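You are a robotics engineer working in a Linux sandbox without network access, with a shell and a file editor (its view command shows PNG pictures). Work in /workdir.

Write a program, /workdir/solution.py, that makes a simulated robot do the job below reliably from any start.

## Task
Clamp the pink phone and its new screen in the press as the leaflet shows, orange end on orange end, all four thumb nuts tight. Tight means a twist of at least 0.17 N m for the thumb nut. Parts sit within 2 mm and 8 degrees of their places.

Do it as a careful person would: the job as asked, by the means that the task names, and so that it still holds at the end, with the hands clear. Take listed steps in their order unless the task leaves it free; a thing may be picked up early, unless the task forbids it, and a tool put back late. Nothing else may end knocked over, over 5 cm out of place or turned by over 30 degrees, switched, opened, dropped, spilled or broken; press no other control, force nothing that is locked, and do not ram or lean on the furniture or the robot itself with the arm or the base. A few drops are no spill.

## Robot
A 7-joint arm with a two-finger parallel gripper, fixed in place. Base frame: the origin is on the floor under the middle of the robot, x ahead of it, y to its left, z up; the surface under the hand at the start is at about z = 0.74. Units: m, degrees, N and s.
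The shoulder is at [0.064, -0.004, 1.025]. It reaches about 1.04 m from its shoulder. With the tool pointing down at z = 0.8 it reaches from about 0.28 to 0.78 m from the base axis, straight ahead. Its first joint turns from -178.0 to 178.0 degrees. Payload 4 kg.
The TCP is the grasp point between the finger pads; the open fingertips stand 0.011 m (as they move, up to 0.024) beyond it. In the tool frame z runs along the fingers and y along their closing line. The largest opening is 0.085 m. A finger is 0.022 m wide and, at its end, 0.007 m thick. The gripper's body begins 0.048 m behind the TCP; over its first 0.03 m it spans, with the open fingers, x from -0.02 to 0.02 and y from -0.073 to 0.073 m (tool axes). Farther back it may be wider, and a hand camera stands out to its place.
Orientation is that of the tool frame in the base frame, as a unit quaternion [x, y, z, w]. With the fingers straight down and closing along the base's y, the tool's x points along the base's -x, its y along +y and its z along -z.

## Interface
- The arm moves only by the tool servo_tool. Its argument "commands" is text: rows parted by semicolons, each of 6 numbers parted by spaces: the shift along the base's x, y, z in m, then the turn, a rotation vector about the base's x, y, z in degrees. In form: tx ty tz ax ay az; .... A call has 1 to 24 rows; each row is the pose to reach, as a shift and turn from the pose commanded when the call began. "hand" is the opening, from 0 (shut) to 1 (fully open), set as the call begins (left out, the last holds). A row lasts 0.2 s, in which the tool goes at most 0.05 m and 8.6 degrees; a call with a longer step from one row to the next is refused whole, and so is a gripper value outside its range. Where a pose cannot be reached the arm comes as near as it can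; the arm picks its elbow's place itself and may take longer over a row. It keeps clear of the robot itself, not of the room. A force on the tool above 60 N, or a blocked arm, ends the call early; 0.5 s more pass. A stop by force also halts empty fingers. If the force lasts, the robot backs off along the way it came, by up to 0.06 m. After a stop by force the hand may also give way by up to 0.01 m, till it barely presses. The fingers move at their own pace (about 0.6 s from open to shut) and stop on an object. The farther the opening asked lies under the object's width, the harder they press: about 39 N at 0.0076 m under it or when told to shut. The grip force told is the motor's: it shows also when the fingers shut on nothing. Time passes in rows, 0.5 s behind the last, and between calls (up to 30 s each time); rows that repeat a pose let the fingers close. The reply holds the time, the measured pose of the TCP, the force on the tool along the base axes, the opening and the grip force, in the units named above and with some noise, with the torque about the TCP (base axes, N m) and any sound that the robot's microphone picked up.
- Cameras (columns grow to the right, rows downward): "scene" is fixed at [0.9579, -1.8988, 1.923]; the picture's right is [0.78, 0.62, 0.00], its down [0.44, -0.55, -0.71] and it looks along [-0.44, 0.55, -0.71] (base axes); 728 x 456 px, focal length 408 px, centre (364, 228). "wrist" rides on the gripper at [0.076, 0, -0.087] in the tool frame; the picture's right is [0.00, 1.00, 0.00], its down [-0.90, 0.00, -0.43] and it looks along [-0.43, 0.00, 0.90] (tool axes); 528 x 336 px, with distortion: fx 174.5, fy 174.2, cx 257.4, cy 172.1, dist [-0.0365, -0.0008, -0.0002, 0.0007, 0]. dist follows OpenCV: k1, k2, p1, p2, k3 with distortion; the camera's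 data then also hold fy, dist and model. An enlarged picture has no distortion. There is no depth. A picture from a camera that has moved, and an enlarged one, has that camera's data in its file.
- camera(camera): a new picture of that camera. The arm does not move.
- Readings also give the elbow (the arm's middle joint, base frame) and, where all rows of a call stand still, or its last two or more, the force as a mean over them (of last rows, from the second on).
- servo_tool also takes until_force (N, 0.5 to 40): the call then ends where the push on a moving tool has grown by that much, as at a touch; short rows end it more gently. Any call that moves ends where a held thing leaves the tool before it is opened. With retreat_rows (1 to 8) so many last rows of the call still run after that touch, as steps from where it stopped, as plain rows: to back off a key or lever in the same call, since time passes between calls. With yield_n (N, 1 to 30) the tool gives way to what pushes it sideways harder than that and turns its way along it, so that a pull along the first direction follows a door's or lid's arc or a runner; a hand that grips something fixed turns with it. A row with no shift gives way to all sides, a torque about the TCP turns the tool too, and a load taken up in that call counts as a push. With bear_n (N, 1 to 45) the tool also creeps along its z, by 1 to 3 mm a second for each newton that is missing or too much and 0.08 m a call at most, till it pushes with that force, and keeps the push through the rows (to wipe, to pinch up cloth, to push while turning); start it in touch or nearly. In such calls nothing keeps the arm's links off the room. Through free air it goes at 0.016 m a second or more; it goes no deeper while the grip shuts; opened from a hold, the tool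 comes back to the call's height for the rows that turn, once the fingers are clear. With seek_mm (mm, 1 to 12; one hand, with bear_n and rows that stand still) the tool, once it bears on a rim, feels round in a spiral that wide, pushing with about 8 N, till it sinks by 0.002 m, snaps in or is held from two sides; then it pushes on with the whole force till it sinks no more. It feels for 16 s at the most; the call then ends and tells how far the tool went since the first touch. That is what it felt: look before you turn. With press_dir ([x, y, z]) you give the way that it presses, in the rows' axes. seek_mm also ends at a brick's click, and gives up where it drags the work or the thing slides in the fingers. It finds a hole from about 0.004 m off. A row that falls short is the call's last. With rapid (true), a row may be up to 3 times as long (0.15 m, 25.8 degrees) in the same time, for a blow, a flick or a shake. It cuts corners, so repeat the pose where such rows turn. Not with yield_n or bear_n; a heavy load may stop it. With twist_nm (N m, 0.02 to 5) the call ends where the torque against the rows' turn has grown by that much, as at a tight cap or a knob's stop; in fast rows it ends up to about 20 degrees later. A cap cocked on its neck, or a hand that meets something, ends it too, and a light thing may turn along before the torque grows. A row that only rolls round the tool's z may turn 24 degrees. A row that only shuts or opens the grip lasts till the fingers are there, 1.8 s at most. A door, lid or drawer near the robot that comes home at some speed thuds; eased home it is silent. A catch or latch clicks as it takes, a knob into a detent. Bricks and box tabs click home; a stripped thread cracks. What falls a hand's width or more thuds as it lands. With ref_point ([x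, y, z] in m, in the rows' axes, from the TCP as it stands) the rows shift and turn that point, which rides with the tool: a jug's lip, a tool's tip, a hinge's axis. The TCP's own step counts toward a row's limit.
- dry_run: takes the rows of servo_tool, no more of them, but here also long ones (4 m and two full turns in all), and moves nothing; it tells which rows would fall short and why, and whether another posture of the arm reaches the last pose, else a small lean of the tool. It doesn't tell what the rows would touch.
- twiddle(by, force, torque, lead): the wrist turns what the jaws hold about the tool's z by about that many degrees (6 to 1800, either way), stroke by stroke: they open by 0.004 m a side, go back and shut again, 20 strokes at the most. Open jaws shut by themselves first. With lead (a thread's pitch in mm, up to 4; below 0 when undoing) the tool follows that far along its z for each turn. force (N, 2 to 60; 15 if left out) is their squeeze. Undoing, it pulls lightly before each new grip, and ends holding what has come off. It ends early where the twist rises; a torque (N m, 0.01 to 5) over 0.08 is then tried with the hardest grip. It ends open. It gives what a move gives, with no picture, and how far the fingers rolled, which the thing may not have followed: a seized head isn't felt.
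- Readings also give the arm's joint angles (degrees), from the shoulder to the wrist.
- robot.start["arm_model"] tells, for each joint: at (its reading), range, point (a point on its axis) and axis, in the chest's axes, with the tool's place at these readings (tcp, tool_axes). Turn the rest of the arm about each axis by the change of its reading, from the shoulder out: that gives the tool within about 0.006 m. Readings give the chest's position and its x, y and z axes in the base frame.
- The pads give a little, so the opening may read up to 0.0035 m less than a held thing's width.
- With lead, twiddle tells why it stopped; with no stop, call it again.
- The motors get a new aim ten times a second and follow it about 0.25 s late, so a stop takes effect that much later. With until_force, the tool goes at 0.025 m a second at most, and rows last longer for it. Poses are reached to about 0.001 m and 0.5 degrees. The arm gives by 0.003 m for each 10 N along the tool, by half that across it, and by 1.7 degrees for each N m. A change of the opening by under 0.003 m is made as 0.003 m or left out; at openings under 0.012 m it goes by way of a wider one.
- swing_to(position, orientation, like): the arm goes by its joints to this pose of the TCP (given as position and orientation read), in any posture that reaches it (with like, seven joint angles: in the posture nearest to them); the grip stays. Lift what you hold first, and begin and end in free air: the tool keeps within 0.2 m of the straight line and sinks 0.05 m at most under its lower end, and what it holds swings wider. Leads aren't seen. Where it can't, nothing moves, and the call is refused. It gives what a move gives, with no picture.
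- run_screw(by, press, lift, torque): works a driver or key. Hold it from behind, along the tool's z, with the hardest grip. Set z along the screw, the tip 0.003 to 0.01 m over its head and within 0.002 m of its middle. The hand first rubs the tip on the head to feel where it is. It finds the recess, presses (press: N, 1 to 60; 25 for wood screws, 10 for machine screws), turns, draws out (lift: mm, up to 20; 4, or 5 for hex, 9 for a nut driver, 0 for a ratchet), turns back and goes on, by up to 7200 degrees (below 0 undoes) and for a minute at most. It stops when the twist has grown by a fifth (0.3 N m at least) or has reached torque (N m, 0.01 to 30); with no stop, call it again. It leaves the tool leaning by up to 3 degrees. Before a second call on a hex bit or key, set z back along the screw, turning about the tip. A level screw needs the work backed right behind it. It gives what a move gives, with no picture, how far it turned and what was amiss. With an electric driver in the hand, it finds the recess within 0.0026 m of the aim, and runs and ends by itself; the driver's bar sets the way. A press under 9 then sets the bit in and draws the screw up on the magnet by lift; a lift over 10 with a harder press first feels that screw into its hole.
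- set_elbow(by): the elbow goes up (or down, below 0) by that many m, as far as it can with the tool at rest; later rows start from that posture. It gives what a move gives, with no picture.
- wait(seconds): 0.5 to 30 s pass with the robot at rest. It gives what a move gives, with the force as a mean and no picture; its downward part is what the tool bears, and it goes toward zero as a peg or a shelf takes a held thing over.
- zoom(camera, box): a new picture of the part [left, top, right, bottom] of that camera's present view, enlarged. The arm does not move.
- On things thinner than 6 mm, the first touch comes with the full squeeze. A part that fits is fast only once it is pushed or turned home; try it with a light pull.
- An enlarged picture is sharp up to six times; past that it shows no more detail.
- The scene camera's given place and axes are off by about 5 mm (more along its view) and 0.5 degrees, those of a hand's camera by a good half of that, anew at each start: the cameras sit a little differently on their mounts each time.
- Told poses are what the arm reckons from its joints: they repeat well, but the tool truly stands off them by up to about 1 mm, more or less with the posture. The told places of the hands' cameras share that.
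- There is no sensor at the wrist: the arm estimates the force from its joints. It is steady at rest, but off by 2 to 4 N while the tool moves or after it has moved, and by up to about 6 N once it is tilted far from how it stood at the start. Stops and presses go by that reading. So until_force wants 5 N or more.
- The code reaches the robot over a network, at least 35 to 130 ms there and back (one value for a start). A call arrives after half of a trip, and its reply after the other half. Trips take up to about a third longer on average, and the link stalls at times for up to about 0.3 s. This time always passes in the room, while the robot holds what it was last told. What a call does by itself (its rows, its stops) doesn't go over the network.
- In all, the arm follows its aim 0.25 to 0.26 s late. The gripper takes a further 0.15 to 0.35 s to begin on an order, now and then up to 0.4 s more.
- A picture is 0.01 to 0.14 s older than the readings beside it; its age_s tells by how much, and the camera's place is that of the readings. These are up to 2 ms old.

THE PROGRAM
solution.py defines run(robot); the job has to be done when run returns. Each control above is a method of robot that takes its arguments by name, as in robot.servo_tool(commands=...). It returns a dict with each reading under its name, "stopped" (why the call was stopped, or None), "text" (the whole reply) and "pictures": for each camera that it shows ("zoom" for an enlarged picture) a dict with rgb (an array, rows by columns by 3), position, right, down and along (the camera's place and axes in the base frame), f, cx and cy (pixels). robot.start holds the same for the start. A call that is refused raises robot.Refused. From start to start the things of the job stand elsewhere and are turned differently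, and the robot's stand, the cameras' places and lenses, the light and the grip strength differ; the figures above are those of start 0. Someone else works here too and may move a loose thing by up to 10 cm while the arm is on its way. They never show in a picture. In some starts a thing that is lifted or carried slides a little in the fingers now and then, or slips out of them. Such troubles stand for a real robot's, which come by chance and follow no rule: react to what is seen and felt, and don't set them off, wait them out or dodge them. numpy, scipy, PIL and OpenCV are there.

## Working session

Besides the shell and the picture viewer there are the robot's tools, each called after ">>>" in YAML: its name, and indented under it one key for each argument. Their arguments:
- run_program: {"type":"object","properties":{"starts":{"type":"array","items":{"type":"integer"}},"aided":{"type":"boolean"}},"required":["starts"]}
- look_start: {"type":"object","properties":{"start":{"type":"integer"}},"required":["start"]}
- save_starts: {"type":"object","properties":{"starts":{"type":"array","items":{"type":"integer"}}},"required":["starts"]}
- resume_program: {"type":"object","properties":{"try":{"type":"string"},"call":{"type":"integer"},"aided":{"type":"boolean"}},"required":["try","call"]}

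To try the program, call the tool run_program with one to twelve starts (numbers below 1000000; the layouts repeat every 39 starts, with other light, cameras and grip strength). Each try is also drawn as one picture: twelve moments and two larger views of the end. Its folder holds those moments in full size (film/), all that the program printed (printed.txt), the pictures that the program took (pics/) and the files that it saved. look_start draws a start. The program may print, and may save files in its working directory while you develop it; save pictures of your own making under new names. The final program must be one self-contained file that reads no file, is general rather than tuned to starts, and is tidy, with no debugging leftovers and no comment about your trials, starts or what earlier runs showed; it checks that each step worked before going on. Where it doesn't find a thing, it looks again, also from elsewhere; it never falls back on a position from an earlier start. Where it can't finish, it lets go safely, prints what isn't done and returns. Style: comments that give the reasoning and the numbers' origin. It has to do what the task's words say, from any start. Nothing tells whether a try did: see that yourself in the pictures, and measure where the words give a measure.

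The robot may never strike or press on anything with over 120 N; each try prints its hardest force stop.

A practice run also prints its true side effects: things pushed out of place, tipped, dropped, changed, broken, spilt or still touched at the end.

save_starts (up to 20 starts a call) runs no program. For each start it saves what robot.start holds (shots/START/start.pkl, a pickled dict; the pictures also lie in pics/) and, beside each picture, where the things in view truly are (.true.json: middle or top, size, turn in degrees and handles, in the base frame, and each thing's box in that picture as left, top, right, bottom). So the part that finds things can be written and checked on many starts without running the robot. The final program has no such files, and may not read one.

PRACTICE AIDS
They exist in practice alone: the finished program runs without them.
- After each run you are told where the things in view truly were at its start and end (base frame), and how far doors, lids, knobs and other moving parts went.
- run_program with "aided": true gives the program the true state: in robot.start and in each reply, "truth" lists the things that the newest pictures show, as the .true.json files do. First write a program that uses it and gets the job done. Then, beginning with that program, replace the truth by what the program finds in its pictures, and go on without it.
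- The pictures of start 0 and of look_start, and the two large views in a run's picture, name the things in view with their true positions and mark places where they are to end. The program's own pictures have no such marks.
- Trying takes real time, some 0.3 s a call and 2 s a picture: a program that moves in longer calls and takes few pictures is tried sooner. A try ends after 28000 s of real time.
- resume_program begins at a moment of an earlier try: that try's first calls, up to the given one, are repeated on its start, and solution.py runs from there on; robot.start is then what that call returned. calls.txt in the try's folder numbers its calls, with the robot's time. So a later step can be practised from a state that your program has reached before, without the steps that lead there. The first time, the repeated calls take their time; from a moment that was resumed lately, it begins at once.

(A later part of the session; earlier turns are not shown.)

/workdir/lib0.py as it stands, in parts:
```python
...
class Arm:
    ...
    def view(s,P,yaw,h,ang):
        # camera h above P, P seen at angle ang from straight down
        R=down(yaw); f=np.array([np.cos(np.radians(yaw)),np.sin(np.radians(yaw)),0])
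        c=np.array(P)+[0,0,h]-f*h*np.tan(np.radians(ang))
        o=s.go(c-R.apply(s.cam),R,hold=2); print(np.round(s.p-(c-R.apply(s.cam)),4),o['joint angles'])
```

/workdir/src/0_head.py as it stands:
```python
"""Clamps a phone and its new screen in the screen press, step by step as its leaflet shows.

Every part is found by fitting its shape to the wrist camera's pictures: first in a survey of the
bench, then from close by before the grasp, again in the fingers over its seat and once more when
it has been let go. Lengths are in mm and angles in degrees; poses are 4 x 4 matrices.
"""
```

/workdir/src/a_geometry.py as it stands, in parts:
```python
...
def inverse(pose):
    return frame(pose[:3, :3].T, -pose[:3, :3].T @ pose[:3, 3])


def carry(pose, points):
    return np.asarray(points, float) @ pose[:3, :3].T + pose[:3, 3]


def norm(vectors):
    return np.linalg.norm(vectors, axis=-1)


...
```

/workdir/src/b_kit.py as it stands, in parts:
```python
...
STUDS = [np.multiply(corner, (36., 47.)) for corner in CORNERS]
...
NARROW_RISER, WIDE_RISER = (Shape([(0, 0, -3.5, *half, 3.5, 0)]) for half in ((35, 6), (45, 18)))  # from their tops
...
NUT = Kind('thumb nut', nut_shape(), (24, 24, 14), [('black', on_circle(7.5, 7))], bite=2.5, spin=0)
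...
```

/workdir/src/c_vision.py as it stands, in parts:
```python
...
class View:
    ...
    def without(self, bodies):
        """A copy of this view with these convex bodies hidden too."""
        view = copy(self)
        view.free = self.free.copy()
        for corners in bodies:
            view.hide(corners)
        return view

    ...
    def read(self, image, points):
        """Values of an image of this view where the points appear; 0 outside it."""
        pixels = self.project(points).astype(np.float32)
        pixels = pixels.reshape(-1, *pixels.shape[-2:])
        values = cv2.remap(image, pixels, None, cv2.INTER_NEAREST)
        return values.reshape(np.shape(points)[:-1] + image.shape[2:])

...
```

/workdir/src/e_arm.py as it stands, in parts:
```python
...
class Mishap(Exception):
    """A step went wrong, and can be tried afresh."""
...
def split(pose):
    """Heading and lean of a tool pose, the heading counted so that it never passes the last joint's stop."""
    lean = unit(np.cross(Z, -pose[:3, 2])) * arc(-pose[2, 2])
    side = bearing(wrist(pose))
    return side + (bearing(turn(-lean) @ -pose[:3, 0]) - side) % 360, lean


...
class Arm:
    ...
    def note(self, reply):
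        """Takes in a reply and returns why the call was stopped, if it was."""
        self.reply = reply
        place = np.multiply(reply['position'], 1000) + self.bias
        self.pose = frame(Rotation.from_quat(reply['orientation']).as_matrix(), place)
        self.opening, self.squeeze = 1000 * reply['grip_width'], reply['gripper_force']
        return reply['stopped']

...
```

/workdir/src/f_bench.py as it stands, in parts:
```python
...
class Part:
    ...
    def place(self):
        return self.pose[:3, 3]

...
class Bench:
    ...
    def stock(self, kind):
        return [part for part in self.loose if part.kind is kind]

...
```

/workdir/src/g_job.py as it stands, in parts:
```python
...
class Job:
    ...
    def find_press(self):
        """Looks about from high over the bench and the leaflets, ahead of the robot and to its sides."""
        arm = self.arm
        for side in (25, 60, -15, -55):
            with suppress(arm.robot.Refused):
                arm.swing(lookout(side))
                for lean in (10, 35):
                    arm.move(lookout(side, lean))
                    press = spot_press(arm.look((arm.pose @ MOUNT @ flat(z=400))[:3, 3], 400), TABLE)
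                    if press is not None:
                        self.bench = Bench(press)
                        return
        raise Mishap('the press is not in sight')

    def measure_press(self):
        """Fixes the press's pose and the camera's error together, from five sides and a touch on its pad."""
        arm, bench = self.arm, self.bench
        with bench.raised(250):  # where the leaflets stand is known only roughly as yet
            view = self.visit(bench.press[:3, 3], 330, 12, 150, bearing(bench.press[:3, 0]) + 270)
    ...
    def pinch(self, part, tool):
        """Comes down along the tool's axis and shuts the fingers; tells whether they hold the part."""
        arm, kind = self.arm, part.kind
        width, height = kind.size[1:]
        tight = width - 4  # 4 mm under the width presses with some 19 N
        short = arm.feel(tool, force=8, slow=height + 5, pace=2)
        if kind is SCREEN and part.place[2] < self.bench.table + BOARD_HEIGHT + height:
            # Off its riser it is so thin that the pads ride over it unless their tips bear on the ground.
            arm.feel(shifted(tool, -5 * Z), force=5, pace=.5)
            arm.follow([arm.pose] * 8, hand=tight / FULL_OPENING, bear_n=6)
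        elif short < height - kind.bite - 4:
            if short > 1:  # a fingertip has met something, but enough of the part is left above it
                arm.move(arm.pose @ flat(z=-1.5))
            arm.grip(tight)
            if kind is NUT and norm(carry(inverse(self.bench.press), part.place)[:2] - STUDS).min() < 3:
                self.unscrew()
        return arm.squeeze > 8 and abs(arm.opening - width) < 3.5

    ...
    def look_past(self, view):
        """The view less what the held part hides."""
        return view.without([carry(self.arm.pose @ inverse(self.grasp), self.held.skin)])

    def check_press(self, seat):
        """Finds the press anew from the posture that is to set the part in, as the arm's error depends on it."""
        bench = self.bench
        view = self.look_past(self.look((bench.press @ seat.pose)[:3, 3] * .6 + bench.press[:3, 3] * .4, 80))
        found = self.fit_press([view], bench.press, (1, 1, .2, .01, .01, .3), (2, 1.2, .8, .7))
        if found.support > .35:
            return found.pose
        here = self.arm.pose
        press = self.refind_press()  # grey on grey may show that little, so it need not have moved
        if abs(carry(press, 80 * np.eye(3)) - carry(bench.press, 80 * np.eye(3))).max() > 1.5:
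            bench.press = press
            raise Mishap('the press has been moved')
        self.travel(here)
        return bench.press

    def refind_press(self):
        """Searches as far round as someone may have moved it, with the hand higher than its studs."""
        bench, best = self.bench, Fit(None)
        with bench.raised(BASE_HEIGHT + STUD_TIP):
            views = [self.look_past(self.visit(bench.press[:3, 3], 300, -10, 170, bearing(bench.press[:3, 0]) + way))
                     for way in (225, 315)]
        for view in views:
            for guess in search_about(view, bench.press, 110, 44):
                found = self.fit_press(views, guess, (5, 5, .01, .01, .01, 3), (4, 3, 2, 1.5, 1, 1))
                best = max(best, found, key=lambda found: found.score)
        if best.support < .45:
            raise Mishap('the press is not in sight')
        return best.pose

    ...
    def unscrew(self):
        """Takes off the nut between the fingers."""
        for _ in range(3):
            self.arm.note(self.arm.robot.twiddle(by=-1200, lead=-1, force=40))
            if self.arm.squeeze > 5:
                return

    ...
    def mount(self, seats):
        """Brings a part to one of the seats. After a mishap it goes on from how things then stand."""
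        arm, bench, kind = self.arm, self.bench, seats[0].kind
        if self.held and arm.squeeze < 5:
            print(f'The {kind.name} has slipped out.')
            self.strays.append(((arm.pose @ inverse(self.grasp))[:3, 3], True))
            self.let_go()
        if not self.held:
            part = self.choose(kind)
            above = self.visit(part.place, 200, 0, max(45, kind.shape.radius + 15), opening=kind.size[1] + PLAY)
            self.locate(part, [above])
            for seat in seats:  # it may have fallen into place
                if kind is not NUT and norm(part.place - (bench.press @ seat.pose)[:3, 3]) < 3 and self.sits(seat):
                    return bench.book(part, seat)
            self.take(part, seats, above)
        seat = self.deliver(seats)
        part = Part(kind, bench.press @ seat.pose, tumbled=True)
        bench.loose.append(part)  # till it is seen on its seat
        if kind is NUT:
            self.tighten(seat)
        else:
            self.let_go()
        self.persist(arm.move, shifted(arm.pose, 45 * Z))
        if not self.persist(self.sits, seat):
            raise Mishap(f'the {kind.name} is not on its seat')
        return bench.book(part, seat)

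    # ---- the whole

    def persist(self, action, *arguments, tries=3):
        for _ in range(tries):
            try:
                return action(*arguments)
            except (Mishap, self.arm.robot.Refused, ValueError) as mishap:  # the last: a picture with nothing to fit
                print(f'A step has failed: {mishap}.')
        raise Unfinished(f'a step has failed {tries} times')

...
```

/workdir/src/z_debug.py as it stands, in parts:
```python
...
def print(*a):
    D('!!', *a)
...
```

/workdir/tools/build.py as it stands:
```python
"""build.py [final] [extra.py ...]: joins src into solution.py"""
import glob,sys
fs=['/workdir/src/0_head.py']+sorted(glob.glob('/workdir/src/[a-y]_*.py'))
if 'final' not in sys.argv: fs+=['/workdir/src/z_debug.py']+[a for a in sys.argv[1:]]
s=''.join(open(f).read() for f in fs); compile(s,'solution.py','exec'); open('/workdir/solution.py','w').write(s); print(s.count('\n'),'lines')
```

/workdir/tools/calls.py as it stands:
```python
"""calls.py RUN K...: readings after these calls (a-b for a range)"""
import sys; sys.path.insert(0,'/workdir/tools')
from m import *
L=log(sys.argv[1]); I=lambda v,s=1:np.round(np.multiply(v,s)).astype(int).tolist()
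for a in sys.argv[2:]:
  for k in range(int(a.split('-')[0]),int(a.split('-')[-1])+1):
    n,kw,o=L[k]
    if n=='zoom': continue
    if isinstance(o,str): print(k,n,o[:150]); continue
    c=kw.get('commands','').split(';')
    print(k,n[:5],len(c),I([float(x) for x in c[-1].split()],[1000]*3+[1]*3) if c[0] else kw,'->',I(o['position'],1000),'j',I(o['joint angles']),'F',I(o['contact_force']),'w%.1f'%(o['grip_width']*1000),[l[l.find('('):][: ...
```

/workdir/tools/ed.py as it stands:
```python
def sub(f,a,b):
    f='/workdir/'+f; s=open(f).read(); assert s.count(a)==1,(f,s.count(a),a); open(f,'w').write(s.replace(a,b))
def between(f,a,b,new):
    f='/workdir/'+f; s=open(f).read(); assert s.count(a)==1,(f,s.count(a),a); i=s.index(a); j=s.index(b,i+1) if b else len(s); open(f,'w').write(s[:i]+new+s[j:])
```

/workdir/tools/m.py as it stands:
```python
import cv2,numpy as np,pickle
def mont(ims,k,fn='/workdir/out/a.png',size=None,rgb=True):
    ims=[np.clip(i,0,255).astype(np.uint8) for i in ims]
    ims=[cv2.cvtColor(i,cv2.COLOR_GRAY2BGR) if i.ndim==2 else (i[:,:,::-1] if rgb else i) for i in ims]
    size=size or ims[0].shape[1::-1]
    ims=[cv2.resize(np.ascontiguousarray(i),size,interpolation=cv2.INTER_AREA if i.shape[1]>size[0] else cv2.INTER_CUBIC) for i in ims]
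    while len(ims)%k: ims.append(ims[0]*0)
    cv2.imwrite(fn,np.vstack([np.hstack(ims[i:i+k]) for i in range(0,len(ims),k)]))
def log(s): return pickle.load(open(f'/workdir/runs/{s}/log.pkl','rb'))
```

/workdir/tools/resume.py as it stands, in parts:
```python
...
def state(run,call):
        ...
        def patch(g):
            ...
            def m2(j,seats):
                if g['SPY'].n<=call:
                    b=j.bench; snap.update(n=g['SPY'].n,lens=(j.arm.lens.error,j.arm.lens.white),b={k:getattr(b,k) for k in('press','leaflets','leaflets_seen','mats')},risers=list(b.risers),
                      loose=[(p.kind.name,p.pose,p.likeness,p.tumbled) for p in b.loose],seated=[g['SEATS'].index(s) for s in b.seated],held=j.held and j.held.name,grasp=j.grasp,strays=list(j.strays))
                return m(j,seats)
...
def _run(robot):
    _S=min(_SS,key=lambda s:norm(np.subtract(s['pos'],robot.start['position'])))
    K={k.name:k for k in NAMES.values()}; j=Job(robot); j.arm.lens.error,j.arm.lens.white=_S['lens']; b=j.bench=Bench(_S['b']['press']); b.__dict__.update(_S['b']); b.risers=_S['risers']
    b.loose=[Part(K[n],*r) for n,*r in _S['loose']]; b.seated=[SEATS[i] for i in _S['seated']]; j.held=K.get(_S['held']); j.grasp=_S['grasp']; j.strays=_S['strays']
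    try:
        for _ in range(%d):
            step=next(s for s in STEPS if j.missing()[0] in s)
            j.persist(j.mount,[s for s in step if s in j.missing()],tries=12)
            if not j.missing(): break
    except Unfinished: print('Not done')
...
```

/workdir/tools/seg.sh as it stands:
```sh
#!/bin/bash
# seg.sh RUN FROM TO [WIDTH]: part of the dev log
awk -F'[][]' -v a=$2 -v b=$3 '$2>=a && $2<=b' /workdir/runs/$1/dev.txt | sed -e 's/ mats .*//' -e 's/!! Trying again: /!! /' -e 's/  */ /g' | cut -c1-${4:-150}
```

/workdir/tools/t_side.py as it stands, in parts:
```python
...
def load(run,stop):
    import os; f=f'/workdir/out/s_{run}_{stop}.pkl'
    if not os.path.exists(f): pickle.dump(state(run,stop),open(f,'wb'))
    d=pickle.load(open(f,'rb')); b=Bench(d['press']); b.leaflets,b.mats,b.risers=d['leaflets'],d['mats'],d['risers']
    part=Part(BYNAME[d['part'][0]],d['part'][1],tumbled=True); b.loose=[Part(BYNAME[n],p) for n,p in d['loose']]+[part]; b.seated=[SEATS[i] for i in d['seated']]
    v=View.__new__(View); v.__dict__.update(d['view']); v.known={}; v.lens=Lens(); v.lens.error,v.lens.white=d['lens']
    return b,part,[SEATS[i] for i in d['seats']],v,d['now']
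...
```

View /workdir/runs/037_start123/film.png

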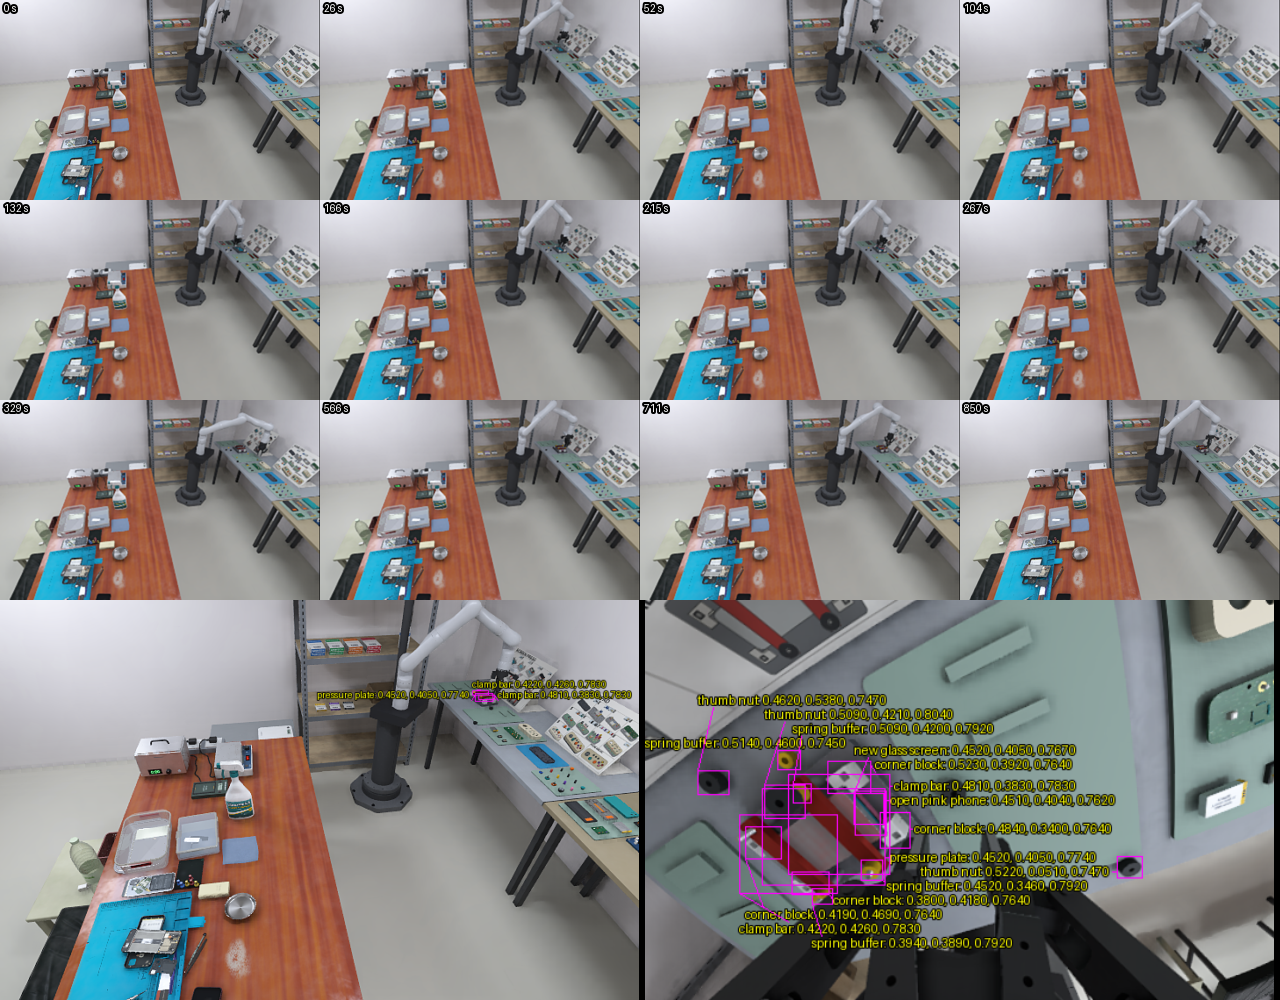

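```bash
cd /workdir && python3 - <<'E'
import pickle,numpy as np
L=pickle.load(open('runs/037_start123/log.pkl','rb'))
for i,(n,kw,o) in enumerate(L):
    if 255<=i<=445 and n=='zoom':
        t=[x for x in o['truth'] if x['name']=='screen press base']
        if t: print(i,np.round(np.array(t[0]['centre'])*1000,1),t[0].get('turn') or t[0].get('yaw') or {k:v for k,v in t[0].items() if 'urn' in k},end=' | ')
print()
for i in (275,277,279): print(i,L[i][2]['text'][:900])
E
python3 tools/calls.py 037_start123 273-299; tools/seg.sh 037_start123 330 445 150 | grep -v locate
```

```text
255 [435. 393. 772.] -45.0 | 261 [435. 393. 772.] -45.0 | 264 [435. 393. 772.] -45.0 | 266 [435. 393. 772.] -45.0 | 271 [435. 393. 772.] -45.0 | 281 [439. 394. 772.] -47.0 | 283 [439. 394. 772.] -47.0 | 286 [439. 394. 772.] -47.0 | 288 [439. 394. 772.] -47.0 | 306 [449. 396. 772.] -45.0 | 308 [449. 396. 772.] -45.0 | 319 [452. 401. 772.] -42.0 | 321 [452. 401. 772.] -42.0 | 332 [452. 405. 772.] -37.0 | 338 [452. 405. 772.] -37.0 | 340 [452. 405. 772.] -37.0 | 345 [452. 405. 772.] -37.0 | 348 [452. 405. 772.] -37.0 | 352 [452. 405. 772.] -37.0 | 359 [452. 405. 772.] -37.0 | 366 [452. 405. 772.] -37.0 | 378 [452. 405. 772.] -37.0 | 380 [452. 405. 772.] -37.0 | 385 [452. 405. 772.] -37.0 | 392 [452. 405. 772.] -37.0 | 399 [452. 405. 772.] -37.0 | 411 [452. 405. 772.] -37.0 | 413 [452. 405. 772.] -37.0 | 418 [452. 405. 772.] -37.0 | 425 [452. 405. 772.] -37.0 | 432 [452. 405. 772.] -37.0 | 
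275 time_s: 494.7
position: [0.497, 0.3994, 0.8304]
orientation: [-0.339, 0.941, 0.0, -0.004]
contact_force: [1.3, 1.5, 0.6]
mean force: [0.69, 1.4, 0.51]
ft_torque: [-0.28, 0.17, 0.02]
grip_width: 0.0352
gripper_force: 0.1
joint angles: [59.8, 53.3, 36.7, 71.0, -31.9, 66.1, -161.8]
elbow: [0.237, 0.2899, 1.2729]
chest position: [-0.0001, -0.0, 1.0249]
chest axes: [[1.0, 0.0, 0.0], [0.0, 1.0, 0.0], [0.0, 0.0, 1.0]]
fingers rolled: 820.0
strokes: 7
277 time_s: 566.0
position: [0.4971, 0.3992, 0.8271]
orientation: [-0.335, 0.942, -0.005, 0.004]
contact_force: [0.8, -0.5, -0.5]
mean force: [0.89, -0.57, -0.53]
ft_torque: [0.06, 0.08, 0.03]
grip_width: 0.0352
gripper_force: 0.0
joint angles: [60.2, 53.1, 36.1, 72.0, -30.8, 64.2, -163.1]
elbow: [0.234, 0.2909, 1.274]
chest position: [-0.0001, -0.0, 1.0249]
chest axes: [[1.0, 0.0, 0.0], [0.0, 1.0, 0.0], [0.0, 0.0, 1.0]]
fingers rolled: 900.0
strokes: 6
279 time_s: 605.9
position: [0.4972, 0.3992, 0.8265]
orientation: [0.751, -0.661, 0.004, -0.003]
contact_force: [1.0, 1.8, -0.2]
mean force: [0.82, 1.83, -0.06]
ft_torque: [-0.24, 0.08, -0.12]
grip_width: 0.0352
gripper_force: 0.2
joint angles: [53.5, 50.6, 22.0, 71.9, -19.0, 60.7, -112.3]
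elbow: [0.259, 0.2591, 1.29]
chest position: [-0.0001, -0.0, 1.0249]
chest axes: [[1.0, 0.0, 0.0], [0.0, 1.0, 0.0], [0.0, 0.0, 1.0]]
fingers rolled: 322.0
strokes: 4
stopped: the twist at the wrist rose to the torque asked for
273 servo 2 [1, 0, -4, 0, 0, 0] -> [494, 400, 838] j [33, 50, -20, 70, 17, 62, 56] F [-1, 2, -1] w23.2 
274 servo 15 [0, 0, -16, 0, 0, 0] -> [494, 400, 830] j [33, 51, -20, 71, 17, 61, 57] F [0, 1, -1] w23.2 
275 twidd 1 {'by': 900, 'lead': 1, 'torque': 0.34} -> [497, 399, 830] j [60, 53, 37, 71, -32, 66, -162] F [1, 2, 1] w35.2 
276 servo 2 [-4, 1, -2, 0, 0, 0] -> [494, 400, 829] j [60, 53, 37, 72, -32, 65, -162] F [-1, 0, 0] w35.2 
277 twidd 1 {'by': 900, 'lead': 1, 'torque': 0.34} -> [497, 399, 827] j [60, 53, 36, 72, -31, 64, -163] F [1, 0, 0] w35.2 
278 servo 2 [-4, 1, 1, 0, 1, 0] -> [493, 400, 828] j [60, 53, 36, 72, -31, 65, -163] F [-1, 0, 0] w35.2 
279 twidd 1 {'by': 900, 'lead': 1, 'torque': 0.34} -> [497, 399, 826] j [54, 51, 22, 72, -19, 61, -112] F [1, 2, 0] w35.2 
280 servo 3 [0, 0, 45, 0, 0, 0] -> [497, 400, 872] j [54, 48, 23, 69, -18, 66, -113] F [-1, -1, 1] w35.2 
282 servo 21 [-41, -34, 28, -7, -17, 125] -> [456, 366, 900] j [36, 30, -10, 97, 9, 38, -7] F [0, 1, -1] w35.2 
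284 servo 2 [0, 0, 0, 0, 0, 0] -> [456, 366, 900] j [36, 30, -10, 97, 9, 38, -7] F [0, 1, -1] w35.2 
285 servo 4 [-19, -17, 17, -10, 11, 0] -> [437, 348, 916] j [36, 35, -11, 84, 7, 62, -5] F [-1, 1, 0] w32.4 
287 servo 6 [59, 59, -37, -7, -2, -5] -> [496, 407, 880] j [43, 50, -6, 60, 10, 74, -13] F [-1, 2, 0] w32.4 
289 servo 5 [1, -7, -1, 6, 1, 10] -> [497, 400, 879] j [38, 47, -10, 67, 9, 67, -1] F [1, 1, 0] w32.4 
290 servo 12 [1, -1, -55, 0, 0, 0] -> [497, 399, 823] j [38, 51, -10, 70, 10, 60, -2] F [0, 0, 0] w32.4 
291 servo 1 [0, 0, 0, 0, 0, 0] -> [497, 399, 824] j [38, 51, -10, 70, 10, 60, -2] F [-1, 1, 0] w24.0 
292 servo 4 [-4, 1, 18, 1, 0, 3] -> [491, 398, 838] j [37, 50, -11, 70, 10, 62, 1] F [-4, 0, -18] w24.0 
293 servo 1 [-4, 0, -20, 0, 0, 0] -> [497, 400, 826] j [37, 50, -11, 72, 10, 58, 1] F [8, 5, -8] w24.0 
294 servo 4 [-3, 0, 15, 0, 1, 0] -> [491, 398, 838] j [37, 49, -11, 71, 10, 61, 1] F [4, -1, -13] w24.0 
295 servo 1 [6, -1, -19, 0, 0, 0] -> [497, 401, 826] j [37, 51, -11, 70, 10, 60, 1] F [2, 4, -4] w24.0 
296 servo 4 [-4, -1, 16, 0, 0, 0] -> [492, 399, 837] j [37, 49, -11, 71, 10, 61, 1] F [4, 3, -10] w24.0 
297 servo 2 [1, 1, 4, 0, 0, 0] -> [491, 398, 839] j [37, 49, -11, 71, 10, 61, 1] F [3, 0, -12] w24.0 
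298 servo 1 [4, 1, -20, 0, 0, 0] -> [497, 403, 827] j [37, 50, -11, 70, 10, 60, 1] F [5, 5, -3] w24.0 
299 servo 5 [-4, -3, 15, 0, 0, 0] -> [490, 397, 835] j [37, 50, -11, 70, 10, 62, 1] F [0, -1, 1] w17.2 
[332] !! A step has failed: the thumb nut is not where it was.
[335] stock [(bnut,94,-21,-176),(bnut,92,303,-179),(bnut,90,-82,122)]
[343] took thumb nut lean 0 pitch 0 [ 0.47 0. 19.82] 24.00 23.40 [ 38 37 -16 121 23 24 18]
[345] hand kept [ 0.17 -0.37 -0.27] [ 0.1 -0.1 0.1] 0.89 44 | slid [ 0.32 -0.37 -0.48] [0.3 0. 0.1] 0.89 46 err [-1. -0.6 -0.4] tilt 0/0
[350] press [ -5.47 -19.83 -0. ] -8.02 0.12
[350] !! A step has failed: the press has been moved.
[352] hand kept [ 0.1 0.22 -0.09] [ 0.1 -0. 0. ] 0.91 48 | slid [ 0.16 0.21 -0.17] [0.2 0. 0. ] 0.91 49 err [-0.6 -0.8 -0.6] tilt 0/0
[353] press [-0.02 -0.22 -0.02] 0.01 0.80
[356] set_in False [-0.77 0.04 21.89] [ 0.1 -0.04 -0.21] F [-1.3, 2.3, -0.9]
[359] hand kept [ 0.04 0.16 -0.23] [ 0. -0.3 -0. ] 0.89 46 | slid [ 0.18 0.16 -0.42] [ 0. -0.1 -0. ] 0.90 47 err [-0.7 -0.8 -0.4] tilt 0/0
[360] press [-0.04 -0.27 -0.05] 0.01 0.80
[363] set_in False [-0.04 0.28 21.94] [ 0.31 -0.02 0.31] F [-1.1, 0.0, 1.4]
[366] hand kept [ 0.23 -0.09 0.06] [0. 0.2 0. ] 0.92 50 | slid [ 0.21 -0.09 0.09] [0. 0.2 0. ] 0.92 50 err [-1. -0.5 0.1] tilt 0/0
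[367] press [ 0.01 -0.3 -0.16] 0.02 0.80
[370] set_in False [ 0.39 0.58 21.7 ] [ 0.13 -0.07 -0.22] F [0.1, 3.3, 0.6]
[375] !! A step has failed: the thumb nut has to be taken anew.
[383] took thumb nut lean 0 pitch 0 [ 0.14 0. 20.02] 23.60 19.40 [ 23 53 -16 80 17 50 35]
[385] hand kept [ 0.3 -0.2 -0.1] [0.1 0. 0. ] 0.88 46 | slid [ 0.38 -0.21 -0.2 ] [0.3 0.1 0.1] 0.89 46 err [-0.6 -1.3 0.1] tilt 0/0
[386] press [-0.16 -0.4 -0.09] -0.02 0.77
[389] set_in False [ 0.52 -0.31 21.78] [ 0.31 -0.27 -0.03] F [0.5, 0.9, 0.7]
[392] hand kept [-0.02 0.36 -0.19] [ 0.1 -0.5 0. ] 0.86 42 | slid [ 0.15 0.36 -0.41] [ 0.3 -0.3 0. ] 0.87 42 err [-0.9 -0.7 0. ] tilt 1/1
[393] press [-0.12 -0.23 -0.14] -0.06 0.77
[396] set_in False [ 0.09 0.25 22.44] [ 0.04 -0.22 -0.04] F [-0.4, 0.7, -0.5]
[399] hand kept [ 0.12 -0.07 -0.03] [ 0. 0.2 -0. ] 0.87 44 | slid [ 0.16 -0.07 -0.08] [ 0.2 0.2 -0. ] 0.87 44 err [-0.9 -0.8 0.1] tilt 0/0
[400] press [-0.1 -0.12 -0.13] -0.04 0.79
[403] set_in False [ 0.18 0.23 21.56] [0.1 0.12 0.06] F [-1.0, 0.0, 0.7]
[408] !! A step has failed: the thumb nut has to be taken anew.
[416] took thumb nut lean 0 pitch 0 [-0.57 -0. 19.42] 23.60 19.50 [ 22 53 -17 80 18 50 38]
[418] hand kept [ 0.46 0.1 -0.25] [ 0.2 -0.1 0. ] 0.89 45 | slid [ 0.66 0.09 -0.52] [0.4 0.1 0. ] 0.89 46 err [-0.4 -0.7 0.1] tilt 0/1
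[419] press [ 0.1 -0.35 -0.11] 0.01 0.74
[422] set_in False [-0.13 -0.36 21.77] [-0.19 -0.08 0.09] F [-1.5, 1.7, 1.3]
[425] hand kept [ 0.1 0.2 -0.2] [0. 0. 0.1] 0.92 48 | slid [ 0.22 0.19 -0.37] [0.1 0.2 0.1] 0.92 49 err [-0.8 -0.5 -0.4] tilt 0/0
[426] press [ 0.24 -0.21 -0.02] 0.00 0.75
[429] set_in False [-0.41 0.41 21.58] [-0.49 -0.04 -0.16] F [0.2, 1.0, -0.9]
[432] hand kept [-0.06 -0.2 -0.29] [ 0. -0.2 -0. ] 0.90 45 | slid [ 0.13 -0.21 -0.53] [-0. -0. 0.] 0.91 47 err [-0.4 -1. -0.1] tilt 0/0
[433] press [ 0.02 -0.39 -0.01] -0.01 0.75
[436] set_in False [ 0.16 1.05 22.15] [-0. -0.11 -0.14] F [-0.1, 0.0, 0.1]
[441] !! A step has failed: the thumb nut has to be taken anew.
[441] !! Not done, as a step has failed 12 times: thumb nut, thumb nut, thumb nut, thumb nut
```

```bash
cd /workdir && cat > tools/tw.py <<'E'
import pickle,glob,sys,numpy as np
from scipy.spatial.transform import Rotation as R
rows=[]
for d in sorted(sum([glob.glob(f'/workdir/runs/{r}_start*') for r in sys.argv[1:]],[])):
    try: L=pickle.load(open(d+'/log.pkl','rb'))
    except: continue
    i=0
    def press(rng):
        for k in rng:
            if 0<=k<len(L) and L[k][0]=='zoom':
                t=[x for x in (L[k][2].get('truth') or []) if x['name']=='screen press base']
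                if t: return np.r_[np.array(t[0]['centre'][:2])*1000,t[0].get('turn') or t[0].get('yaw') or 0]
        return np.full(3,np.nan)
    while i<len(L):
        if L[i][0]=='twiddle' and L[i][1]['by']>0:
            a=L[i-1][2]; k=i; offs=[]; js=[]; st=[]
            while k<len(L) and L[k][0]!='zoom':
                if L[k][0]=='twiddle':
                    o=L[k][2]; offs.append(np.linalg.norm(np.subtract(o['position'],a['position'])[:2])*1000); js.append(o['joint angles']); st.append((o['fingers rolled'],o['strokes']))
                k+=1
            mv=press(range(k,k+40))-press(range(i,i-60,-1))
            rows.append((max(offs),d.split('/')[-1],i,np.round(a['joint angles']).astype(int),np.round(js[0]).astype(int),np.round(offs,1),st[0],np.round(mv,1)))
            i=k
        i+=1
pickle.dump(rows,open('/workdir/out/tw.pkl','wb'))
rows.sort(key=lambda r:-r[0])
print(len(rows),'quantiles',np.percentile([r[0] for r in rows],[10,50,75,90,95,99]).round(1))
for r in rows[:14]+rows[-6:]: print(*r[1:])
print('press moved:',[(r[1],r[2],r[7].tolist()) for r in rows if np.nanmax(np.abs(np.r_[r[7],0]))>1])
E
python3 tools/tw.py 029 030 031 032 033 034 037
```

```text
138 quantiles [0.4 0.8 1.  1.4 1.6 2.2]
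037_start123 275 [ 33  51 -20  71  17  61  57] [  60   53   37   71  -32   66 -162] [3.5 3.6 3.7] (820.0, 7) [ 4.  1. -2.]
034_start81 311 [  61   58   19   54  -17   70 -105] [  59   58   15   52  -14   72 -107] [1.1 1.6 2.4] (900.0, 6) [nan nan nan]
032_start35 294 [ 56  40  18  94 -15  49 -92] [  71   45   44   95  -37   56 -174] [1.4 1.2 2. ] (820.0, 6) [0. 0. 0.]
031_start28 271 [38 50  1 70 -1 60 63] [  50   52   24   70  -21   64 -104] [1.1 1.9 0.9] (900.0, 6) [nan nan nan]
037_start121 301 [54 58 -6 52  6 70 20] [  66   59   25   54  -22   71 -146] [1.8 1.  0.8] (900.0, 6) [nan nan nan]
032_start37 334 [ 33  46 -18  81  15  55  45] [  56   46   24   82  -20   58 -107] [1.7 1.2 0.5] (900.0, 6) [0. 0. 0.]
032_start34 272 [39 44  4 83 -3 53 -6] [  60   49   41   84  -34   60 -162] [1.7 0.9 1. ] (900.0, 6) [0. 0. 0.]
032_start30 272 [ 35  50 -14  72  12  59  40] [  56   50   25   73  -22   60 -118] [1.6 1.2 1.4] (900.0, 6) [nan nan nan]
033_start62 448 [ 52  57  18  57 -16  69 -96] [ 51  57  15  56 -13  69 -98] [0.4 0.7 1.6] (900.0, 6) [0. 0. 0.]
032_start29 327 [ 46  40  16  93 -14  49 -84] [  63   46   45   94  -38   56 -175] [1.  1.  1.6] (830.0, 6) [nan nan nan]
032_start37 274 [40 56 -6 57  5 66 34] [  54   57   26   60  -23   67 -131] [0.9 0.8 1.5] (900.0, 6) [0. 0. 0.]
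034_start86 355 [ 50  44   8  83  -7  54 -80] [  67   49   39   84  -33   60 -171] [1.  1.2 1.5] (830.0, 6) [nan nan nan]
033_start66 476 [ 25  37 -25 103  21  45  19] [  61   37   29  104  -24   46 -119] [0.9 1.4 0.3] (900.0, 6) [nan nan nan]
034_start80 293 [ 48  39  -4  94   4  47 -29] [  78   45   45   95  -37   55 -176] [1.4 0.8 0.8] (900.0, 6) [0. 0. 0.]
032_start31 277 [ 37  59 -26  55  23  70  50] [  53   57   16   55  -14   70 -109] [0.3 0.  0.1] (900.0, 6) [0. 0. 0.]
033_start58 463 [ 26  43   0  85   0  52 -12] [  50   49   44   86  -37   60 -163] [0.3 0.1 0.1] (900.0, 6) [nan nan nan]
037_start117 327 [ 45  47 -18  80  16  56  23] [  69   47   26   81  -23   57 -128] [0.3 0.2 0.3] (900.0, 6) [0. 0. 0.]
033_start66 421 [ 60  35  12 103  -9  43 -83] [  82   43   49  104  -40   53 -175] [0.3 0.3 0.2] (840.0, 6) [nan nan nan]
037_start95 334 [ 36  45 -12  82  10  53  20] [  61   47   32   84  -27   56 -133] [0.3 0.3 0.2] (900.0, 6) [nan nan nan]
033_start62 425 [  54   45   17   83  -14   55 -114] [  65   49   38   83  -32   60 -170] [0.2 0.1 0.2] (790.0, 5) [0. 0. 0.]
press moved: [('037_start123', 275, [4.0, 1.0, -2.0])]
```

```bash
cd /workdir && tools/seg.sh 037_start121 196 212 150; python3 tools/calls.py 037_start121 198-203; tools/seg.sh 037_start121 262 278 150;  python3 tools/calls.py 037_start121 265-269; tools/seg.sh 037_start121 310 329 150;  python3 tools/calls.py 037_start121 313-317
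```

```text
[196] locate buffer 1 0.99 raw z 1.32 tilt 2.67 err [ 0.7 -0.1 -0.3] tilt 0/0
[198] locate buffer 2 0.87 raw z 0.41 tilt 1.21 err [ 0.5 -0.2 -0.3] tilt 0/0
[203] !! A step has failed: the fingers missed the buffer.
[206] !! A step has failed: the buffer is not where it was.
[209] stock [(uffer,97,283,165),(uffer,94,187,-184),(uffer,89,-35,119),(uffer,93,203,-83)]
[212] locate buffer 1 0.95 raw z 1.69 tilt 4.30 err [ 0.6 -0. -0.3] tilt 0/0
199 servo 4 [-1, -1, 1, 0, 0, 4] -> [456, 238, 826] j [15, 39, -25, 101, 22, 45, 52] F [1, 0, 0] w24.0 
200 servo 11 [0, 0, -55, 0, 0, 0] -> [457, 239, 771] j [16, 45, -22, 102, 25, 38, 50] F [-1, 0, -1] w24.0 
201 servo 1 [0, 0, 0, 0, 0, 0] -> [457, 239, 771] j [16, 45, -22, 102, 25, 38, 50] F [-1, 0, -1] w12.0 
202 servo 1 [0, 0, 0, 0, 0, 0] -> [457, 239, 771] j [16, 45, -22, 102, 25, 38, 50] F [-1, 0, -1] w25.2 
203 servo 3 [0, 0, 55, 0, 0, 0] -> [457, 238, 827] j [14, 39, -25, 100, 22, 46, 53] F [0, 0, -1] w25.2 
[262] locate buffer 1 0.99 raw z 1.36 tilt 1.58 err [ 1.5 -0.3 -0.3] tilt 0/0
[264] locate buffer 2 0.87 raw z -0.06 tilt 1.26 err [ 1.4 -0.2 -0.3] tilt 0/0
[269] !! A step has failed: the fingers missed the buffer.
[272] locate buffer 1 0.94 raw z 1.50 tilt 176.92 err [ 1.1 0.2 -0.3] tilt 0/0
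[274] locate buffer 2 0.90 raw z 0.29 tilt 179.57 err [ 1. 0.2 -0.3] tilt 0/0
[277] took buffer lean 5 pitch 5 [ 0.5 0. 21.66] 15.90 22.40 [ 63 74 8 28 -5 74 -32]
265 servo 6 [2, 0, 0, 0, 0, 20] -> [423, 636, 821] j [58, 71, -3, 26, 0, 79, 30] F [0, 2, -2] w25.2 
266 servo 11 [0, 4, -55, 0, 0, 0] -> [424, 639, 765] j [58, 74, -3, 28, 0, 74, 29] F [-1, 0, 1] w25.2 
267 servo 1 [0, 0, 0, 0, 0, 0] -> [424, 639, 766] j [58, 74, -3, 28, 0, 74, 29] F [-1, 0, 1] w14.9 
268 servo 1 [0, 0, 0, 0, 0, 0] -> [423, 639, 765] j [59, 74, -3, 28, 0, 74, 29] F [-1, -1, 0] w24.8 
269 servo 3 [1, -4, 55, 0, 0, 0] -> [424, 636, 822] j [59, 70, -3, 26, 1, 79, 30] F [-1, 1, 0] w24.8 
[310] locate thumb nut 1 0.95 raw z 1.50 tilt 4.63 err [ 1.4 0.4 -0.3] tilt 0/0
[312] locate thumb nut 2 0.83 raw z 0.41 tilt 1.63 err [ 1.4 0.4 -0.3] tilt 0/0
[317] !! A step has failed: the fingers missed the thumb nut.
[320] locate thumb nut 1 0.88 raw z 1.47 tilt 4.28 err [ 1. 0.4 -0.3] tilt 0/0
[322] locate thumb nut 2 0.84 raw z 0.41 tilt 1.67 err [ 1. 0.3 -0.3] tilt 0/0
[325] took thumb nut lean 5 pitch 5 [-0.62 -0. 20.26] 23.20 20.60 [ 58 72 3 33 1 71 -40]
[329] !! A step has failed: the thumb nut has to be taken anew.
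313 servo 4 [-1, 0, 0, 0, 0, -5] -> [467, 596, 821] j [52, 68, -10, 34, 8, 75, 19] F [1, 1, 0] w33.2 
314 servo 12 [1, 5, -55, 0, 0, 0] -> [468, 600, 766] j [52, 72, -10, 34, 8, 70, 18] F [1, 0, -1] w33.2 
315 servo 1 [0, 0, 0, 0, 0, 0] -> [468, 601, 766] j [52, 72, -10, 34, 8, 70, 18] F [1, 1, -1] w23.2 
316 servo 1 [0, 0, 0, 0, 0, 0] -> [468, 601, 766] j [52, 72, -10, 34, 8, 70, 18] F [1, 0, -1] w32.8 
317 servo 3 [-1, -5, 55, 0, 0, 0] -> [468, 596, 821] j [52, 68, -10, 33, 8, 75, 19] F [0, 0, -1] w32.8 
```

```bash
cd /workdir && python3 - <<'E'
import pickle,glob,numpy as np
L=pickle.load(open('runs/037_start121/log.pkl','rb'))
for i in (201,267,277,315,325): print(i,L[i][1].get('hand')*85,L[i][2]['grip_width'],L[i][2]['gripper_force'],L[i][2]['time_s']-L[i-1][2]['time_s'],L[i+1][2].get('gripper_force'),L[i+2][2].get('gripper_force'))
# all shutting calls
rows=[]
for d in sorted(glob.glob('runs/03[1-7]_start*')):
    try: L=pickle.load(open(d+'/log.pkl','rb'))
    except: continue
    for i in range(2,len(L)-2):
        n,kw,o=L[i]
        if n=='servo_tool' and 'hand' in kw and isinstance(o,dict) and kw['commands'].count(';')==0 and kw['hand']*85<L[i-1][2]['grip_width']*1000-5:
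            rows.append((d[5:],i,round(kw['hand']*85),o['grip_width']*1000,o['gripper_force'],round(o['time_s']-L[i-1][2]['time_s'],1),L[i+1][2]['gripper_force'] if isinstance(L[i+1][2],dict) else None))
f=np.array([r[4] for r in rows]); print(len(rows),np.percentile(f,[0,1,2,5,50,95]))
for r in rows:
    if r[4]<14: print(r)
E
```

```text
201 12.0 0.012 0.1 1.1999999999999886 0.0 0.0
267 12.0 0.0149 5.3 5.599999999999966 0.0 0.0
277 12.0 0.0159 22.4 2.0 21.8 None
315 20.0 0.0232 6.4 0.900000000000091 0.1 0.0
325 20.0 0.0232 20.6 1.7000000000000455 20.9 20.9
693 [ 0.     6.344 15.6   16.16  18.1   21.44 ]
('033_start59', 67, 19, 19.2, 0.1, 1.2, 0.0)
('033_start66', 207, 54, 54.0, 0.4, 1.2, 0.1)
('034_start85', 83, 19, 19.2, 0.0, 1.1, 0.0)
('034_start86', 261, 12, 14.8, 5.7, 5.5, 0.1)
('034_start86', 389, 20, 23.2, 6.5, 1.2, 0.0)
('034_start90', 82, 19, 19.2, 0.0, 1.2, 0.1)
('037_start121', 201, 12, 12.0, 0.1, 1.2, 0.0)
('037_start121', 267, 12, 14.9, 5.3, 5.6, 0.0)
('037_start121', 315, 20, 23.2, 6.4, 0.9, 0.1)
```

```bash
cd /workdir && python3 - <<'E'
exec(open('tools/ed.py').read())
f='src/g_job.py'
sub(f,'''        """The view less what the held part hides."""
        return view.without([carry(self.arm.pose @ inverse(self.grasp), self.held.skin)])
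''','''        """The view less what a held part hides."""
        return view.without([carry(self.arm.pose @ inverse(self.grasp), self.held.skin)]) if self.held else view
''')
sub(f,'''        press = self.refind_press()  # grey on grey may show that little, so it need not have moved
        if abs(carry(press, 80 * np.eye(3)) - carry(bench.press, 80 * np.eye(3))).max() > 1.5:
            bench.press = press
            raise Mishap('the press has been moved')
''','''        if self.press_has_moved():  # grey on grey may show that little, so it need not have
            raise Mishap('the press has been moved')
''')
sub(f,'''    def refind_press(self):
        """Searches as far round as someone may have moved it, with the hand higher than its studs."""
''','''    def press_has_moved(self):
        """Finds it anew, as far round as someone may have moved it, with the hand higher than its studs."""
''')
sub(f,'''            raise Mishap('the press is not in sight')
        return best.pose
''','''            raise Mishap('the press is not in sight')
        moved = abs(carry(best.pose, 80 * np.eye(3)) - carry(bench.press, 80 * np.eye(3))).max() > 1.5
        if moved:
            bench.press = best.pose
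        return moved
''')
sub(f,'''        if not self.persist(self.sits, seat):
            raise Mishap(f'the {kind.name} is not on its seat')
''','''        if not self.persist(self.sits, seat):
            moved = self.press_has_moved()  # it stands loose on the bench, so the hand may have shifted it
            part.pose = bench.press @ seat.pose
            if not (moved and self.persist(self.sits, seat)):
                raise Mishap(f'the {kind.name} is not on its seat')
''')
sub(f,'''            if kind is NUT and norm(carry(inverse(self.bench.press), part.place)[:2] - STUDS).min() < 3:
                self.unscrew()
''','''            if kind is NUT and norm(carry(inverse(self.bench.press), part.place)[:2] - STUDS).min() < 10:
                self.unscrew()  # it can be that near a stud's axis only by being on it
''')
E
grep -n "refind_press" -r src tools | head; cat tools/replay.py; python3 tools/build.py
```

```text
"""exec-able: rep(run) replays a try's log through the current solution; returns its globals. stop=N raises Stop at call N."""
import pickle,sys,glob
class Stop(BaseException): pass
class Fake:
    class Refused(Exception): pass
    def __init__(s,run,stop,echo):
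        s.L=pickle.load(open(glob.glob(f'/workdir/runs/{run}*/log.pkl')[0] if '_' not in run else f'/workdir/runs/{run}/log.pkl','rb')); s.start=s.L[0][2]; s.i=0; s.stop=stop; s.echo=True
    def __getattr__(s,name):
        def call(**kw):
            s.i+=1
            if s.i>=min(s.stop,len(s.L)) : raise Stop
            n,k,o=s.L[s.i]
            if n!=name: print('DIVERGED at',s.i,n,name); raise Stop
            if isinstance(o,str): raise s.Refused(o)
            return o
        return call
def rep(run,stop=10**9,echo=False,own=True,patch=None):
    g={}; exec(compile(open(f'/workdir/runs/{run}/solution.py' if own else '/workdir/solution.py').read(),'solution.py','exec'),g)
    if not echo: g['_print']=lambda *a:None
    init=g['Job'].__init__
    def i2(j,r): init(j,r); g['JOB']=j
    g['Job'].__init__=i2
    if patch: patch(g)
    f=Fake(run,stop,echo); g['FAKE']=f
    try: g['run'](f)
    except Stop: pass
    return g
1891 lines
```

```bash
cd /workdir && python3 - <<'E'
exec(open('tools/ed.py').read())
sub('tools/resume.py',"lens=(j.arm.lens.error,j.arm.lens.white),","lens=(j.arm.lens.error,j.arm.lens.white),bias=j.arm.bias,")
sub('tools/resume.py',"risers=list(b.risers),","risers=[(s.boxes[0,3],p) for s,p in b.risers],")
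sub('tools/resume.py',"b.risers=_S['risers']","b.risers=[(NARROW_RISER if s<40 else WIDE_RISER,p) for s,p in _S['risers']]; j.arm.bias=_S['bias']; j.arm.note(robot.start)")
sub('tools/resume.py',"    try:\n        for _ in range(%d):","    globals().get('_prepare',lambda j:0)(j)\n    try:\n        for _ in range(%d):")
E
cat > out/_mid.py <<'E'
def _prepare(j):
    j.held=NUT; j.arm.squeeze=20
    j.bench.loose.remove(min(j.bench.stock(NUT),key=lambda p:norm(p.place[:2]-(349,310))))
    def once(seat):
        j.held=None; del j.deliver, j.tighten
    j.deliver=lambda seats: seats[0]; j.tighten=once
E
N=4 python3 tools/resume.py 037_start123:279 out/_mid.py
```

```text
1911 lines
037_start123 state of call 261
```

>>> resume_program:
  try: "037_start123"
  call: 279
  aided: true

```text
start 123: the program ran to its end; ended at 1193 s after 71 calls; force stops 0; side effects: none; picture: runs/038_start123/film.png
truly, at the start (base frame, m): corner block middle [0.533, 0.466, 0.749], turned -74.0 degrees; corner block middle [0.33, 0.248, 0.749], turned -112.0 degrees; corner block middle [0.674, 0.204, 0.754], turned -128.0 degrees; open pink phone middle [0.172, 0.451, 0.755], turned -44.0 degrees; new glass screen middle [0.238, 0.52, 0.753], turned -44.0 degrees; pressure plate middle [0.304, 0.588, 0.757], turned -44.0 degrees; clamp bar middle [0.621, 0.27, 0.756], turned -45.0 degrees; clamp bar middle [0.66, 0.309, 0.756], turned -45.0 degrees; spring buffer middle [0.295, 0.381, 0.745], turned 113.0 degrees; thumb nut middle [0.349, 0.31, 0.747], turned 70.0 degrees; thumb nut middle [0.462, 0.538, 0.747], turned 71.0 degrees; thumb nut middle [0.522, 0.051, 0.747], turned 159.0 degrees; thumb nut middle [0.295, 0.282, 0.747], turned 119.0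 degrees; board cleaner bottle middle [-0.186, 0.469, 1.034], turned 45.0 degrees; screen parts board middle [0.238, 0.52, 0.746], turned -44.0 degrees; screen press base middle [0.435, 0.393, 0.772], turned -45.0 degrees
truly, at the end (base frame, m): corner block middle [0.506, 0.368, 0.764], turned -46.0 degrees; corner block middle [0.418, 0.463, 0.764], turned 43.0 degrees; corner block middle [0.46, 0.324, 0.764], turned -137.0 degrees; open pink phone middle [0.439, 0.393, 0.762], turned -47.0 degrees; new glass screen middle [0.439, 0.394, 0.767], turned -47.0 degrees; pressure plate middle [0.439, 0.394, 0.774], turned -47.0 degrees; clamp bar middle [0.464, 0.367, 0.783], turned 43.0 degrees; clamp bar middle [0.415, 0.42, 0.783], turned 43.0 degrees; spring buffer middle [0.429, 0.335, 0.792], turned 110.0 degrees; spring buffer middle [0.38, 0.388, 0.792], turned 92.0 degrees; spring buffer middle [0.498, 0.399, 0.792], turned 88.0 degrees; thumb nut middle [0.498, 0.399, 0.804], turned 113.0 degrees; thumb nut middle [0.429, 0.335, 0.804], turned -175.0 degrees; thumb nut middle [0.38, 0.388, 0.804], turned -130.0 degrees; screen press base middle [0.439, 0.393, 0.772], turned -47.0 degrees; clamp parts board middle [0.575, 0.224, 0.746], turned -45.0 degrees
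cpu 8 mishaps 0 []
```

```bash
cd /workdir && python3 tools/build.py final && cp solution.py out/final_a.py && (python3 -m pyflakes solution.py 2>&1 | head); awk 'length>120' solution.py | wc -l; grep -nEi "truth|open\(|pickle|debug|trial|start [0-9]|todo|earlier|tried|runs? " solution.py | cut -c1-170; grep -n "^import\|^from" solution.py
```

```text
1803 lines
python3.13: No module named pyflakes
0
392:        """For 8 directions, how plainly an edge of that direction runs within `tolerance` pixels (0..1)."""
661:    """Outlines of the part's size at about this height, tried wherever its main colour fills enough of the ground."""
783:        run = cv2.morphologyEx(cv2.morphologyEx(foot[:, j:j + 1], cv2.MORPH_OPEN, np.ones((9, 1))),
787:        low, high = ws[run & (pieces == pieces[i])][[0, -1]]
814:    """A step went wrong, and can be tried afresh."""
1275:            # If the part is blocked the tips only slide over it; what is tried then is left to chance, so as to vary.
1693:        A rise that comes too early is tried once more; if it holds, the look afterwards tells
7:import re
8:from contextlib import contextmanager, suppress
9:from copy import copy
10:from functools import lru_cache
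12:import cv2
13:import numpy as np
14:from scipy.spatial.transform import Rotation
```

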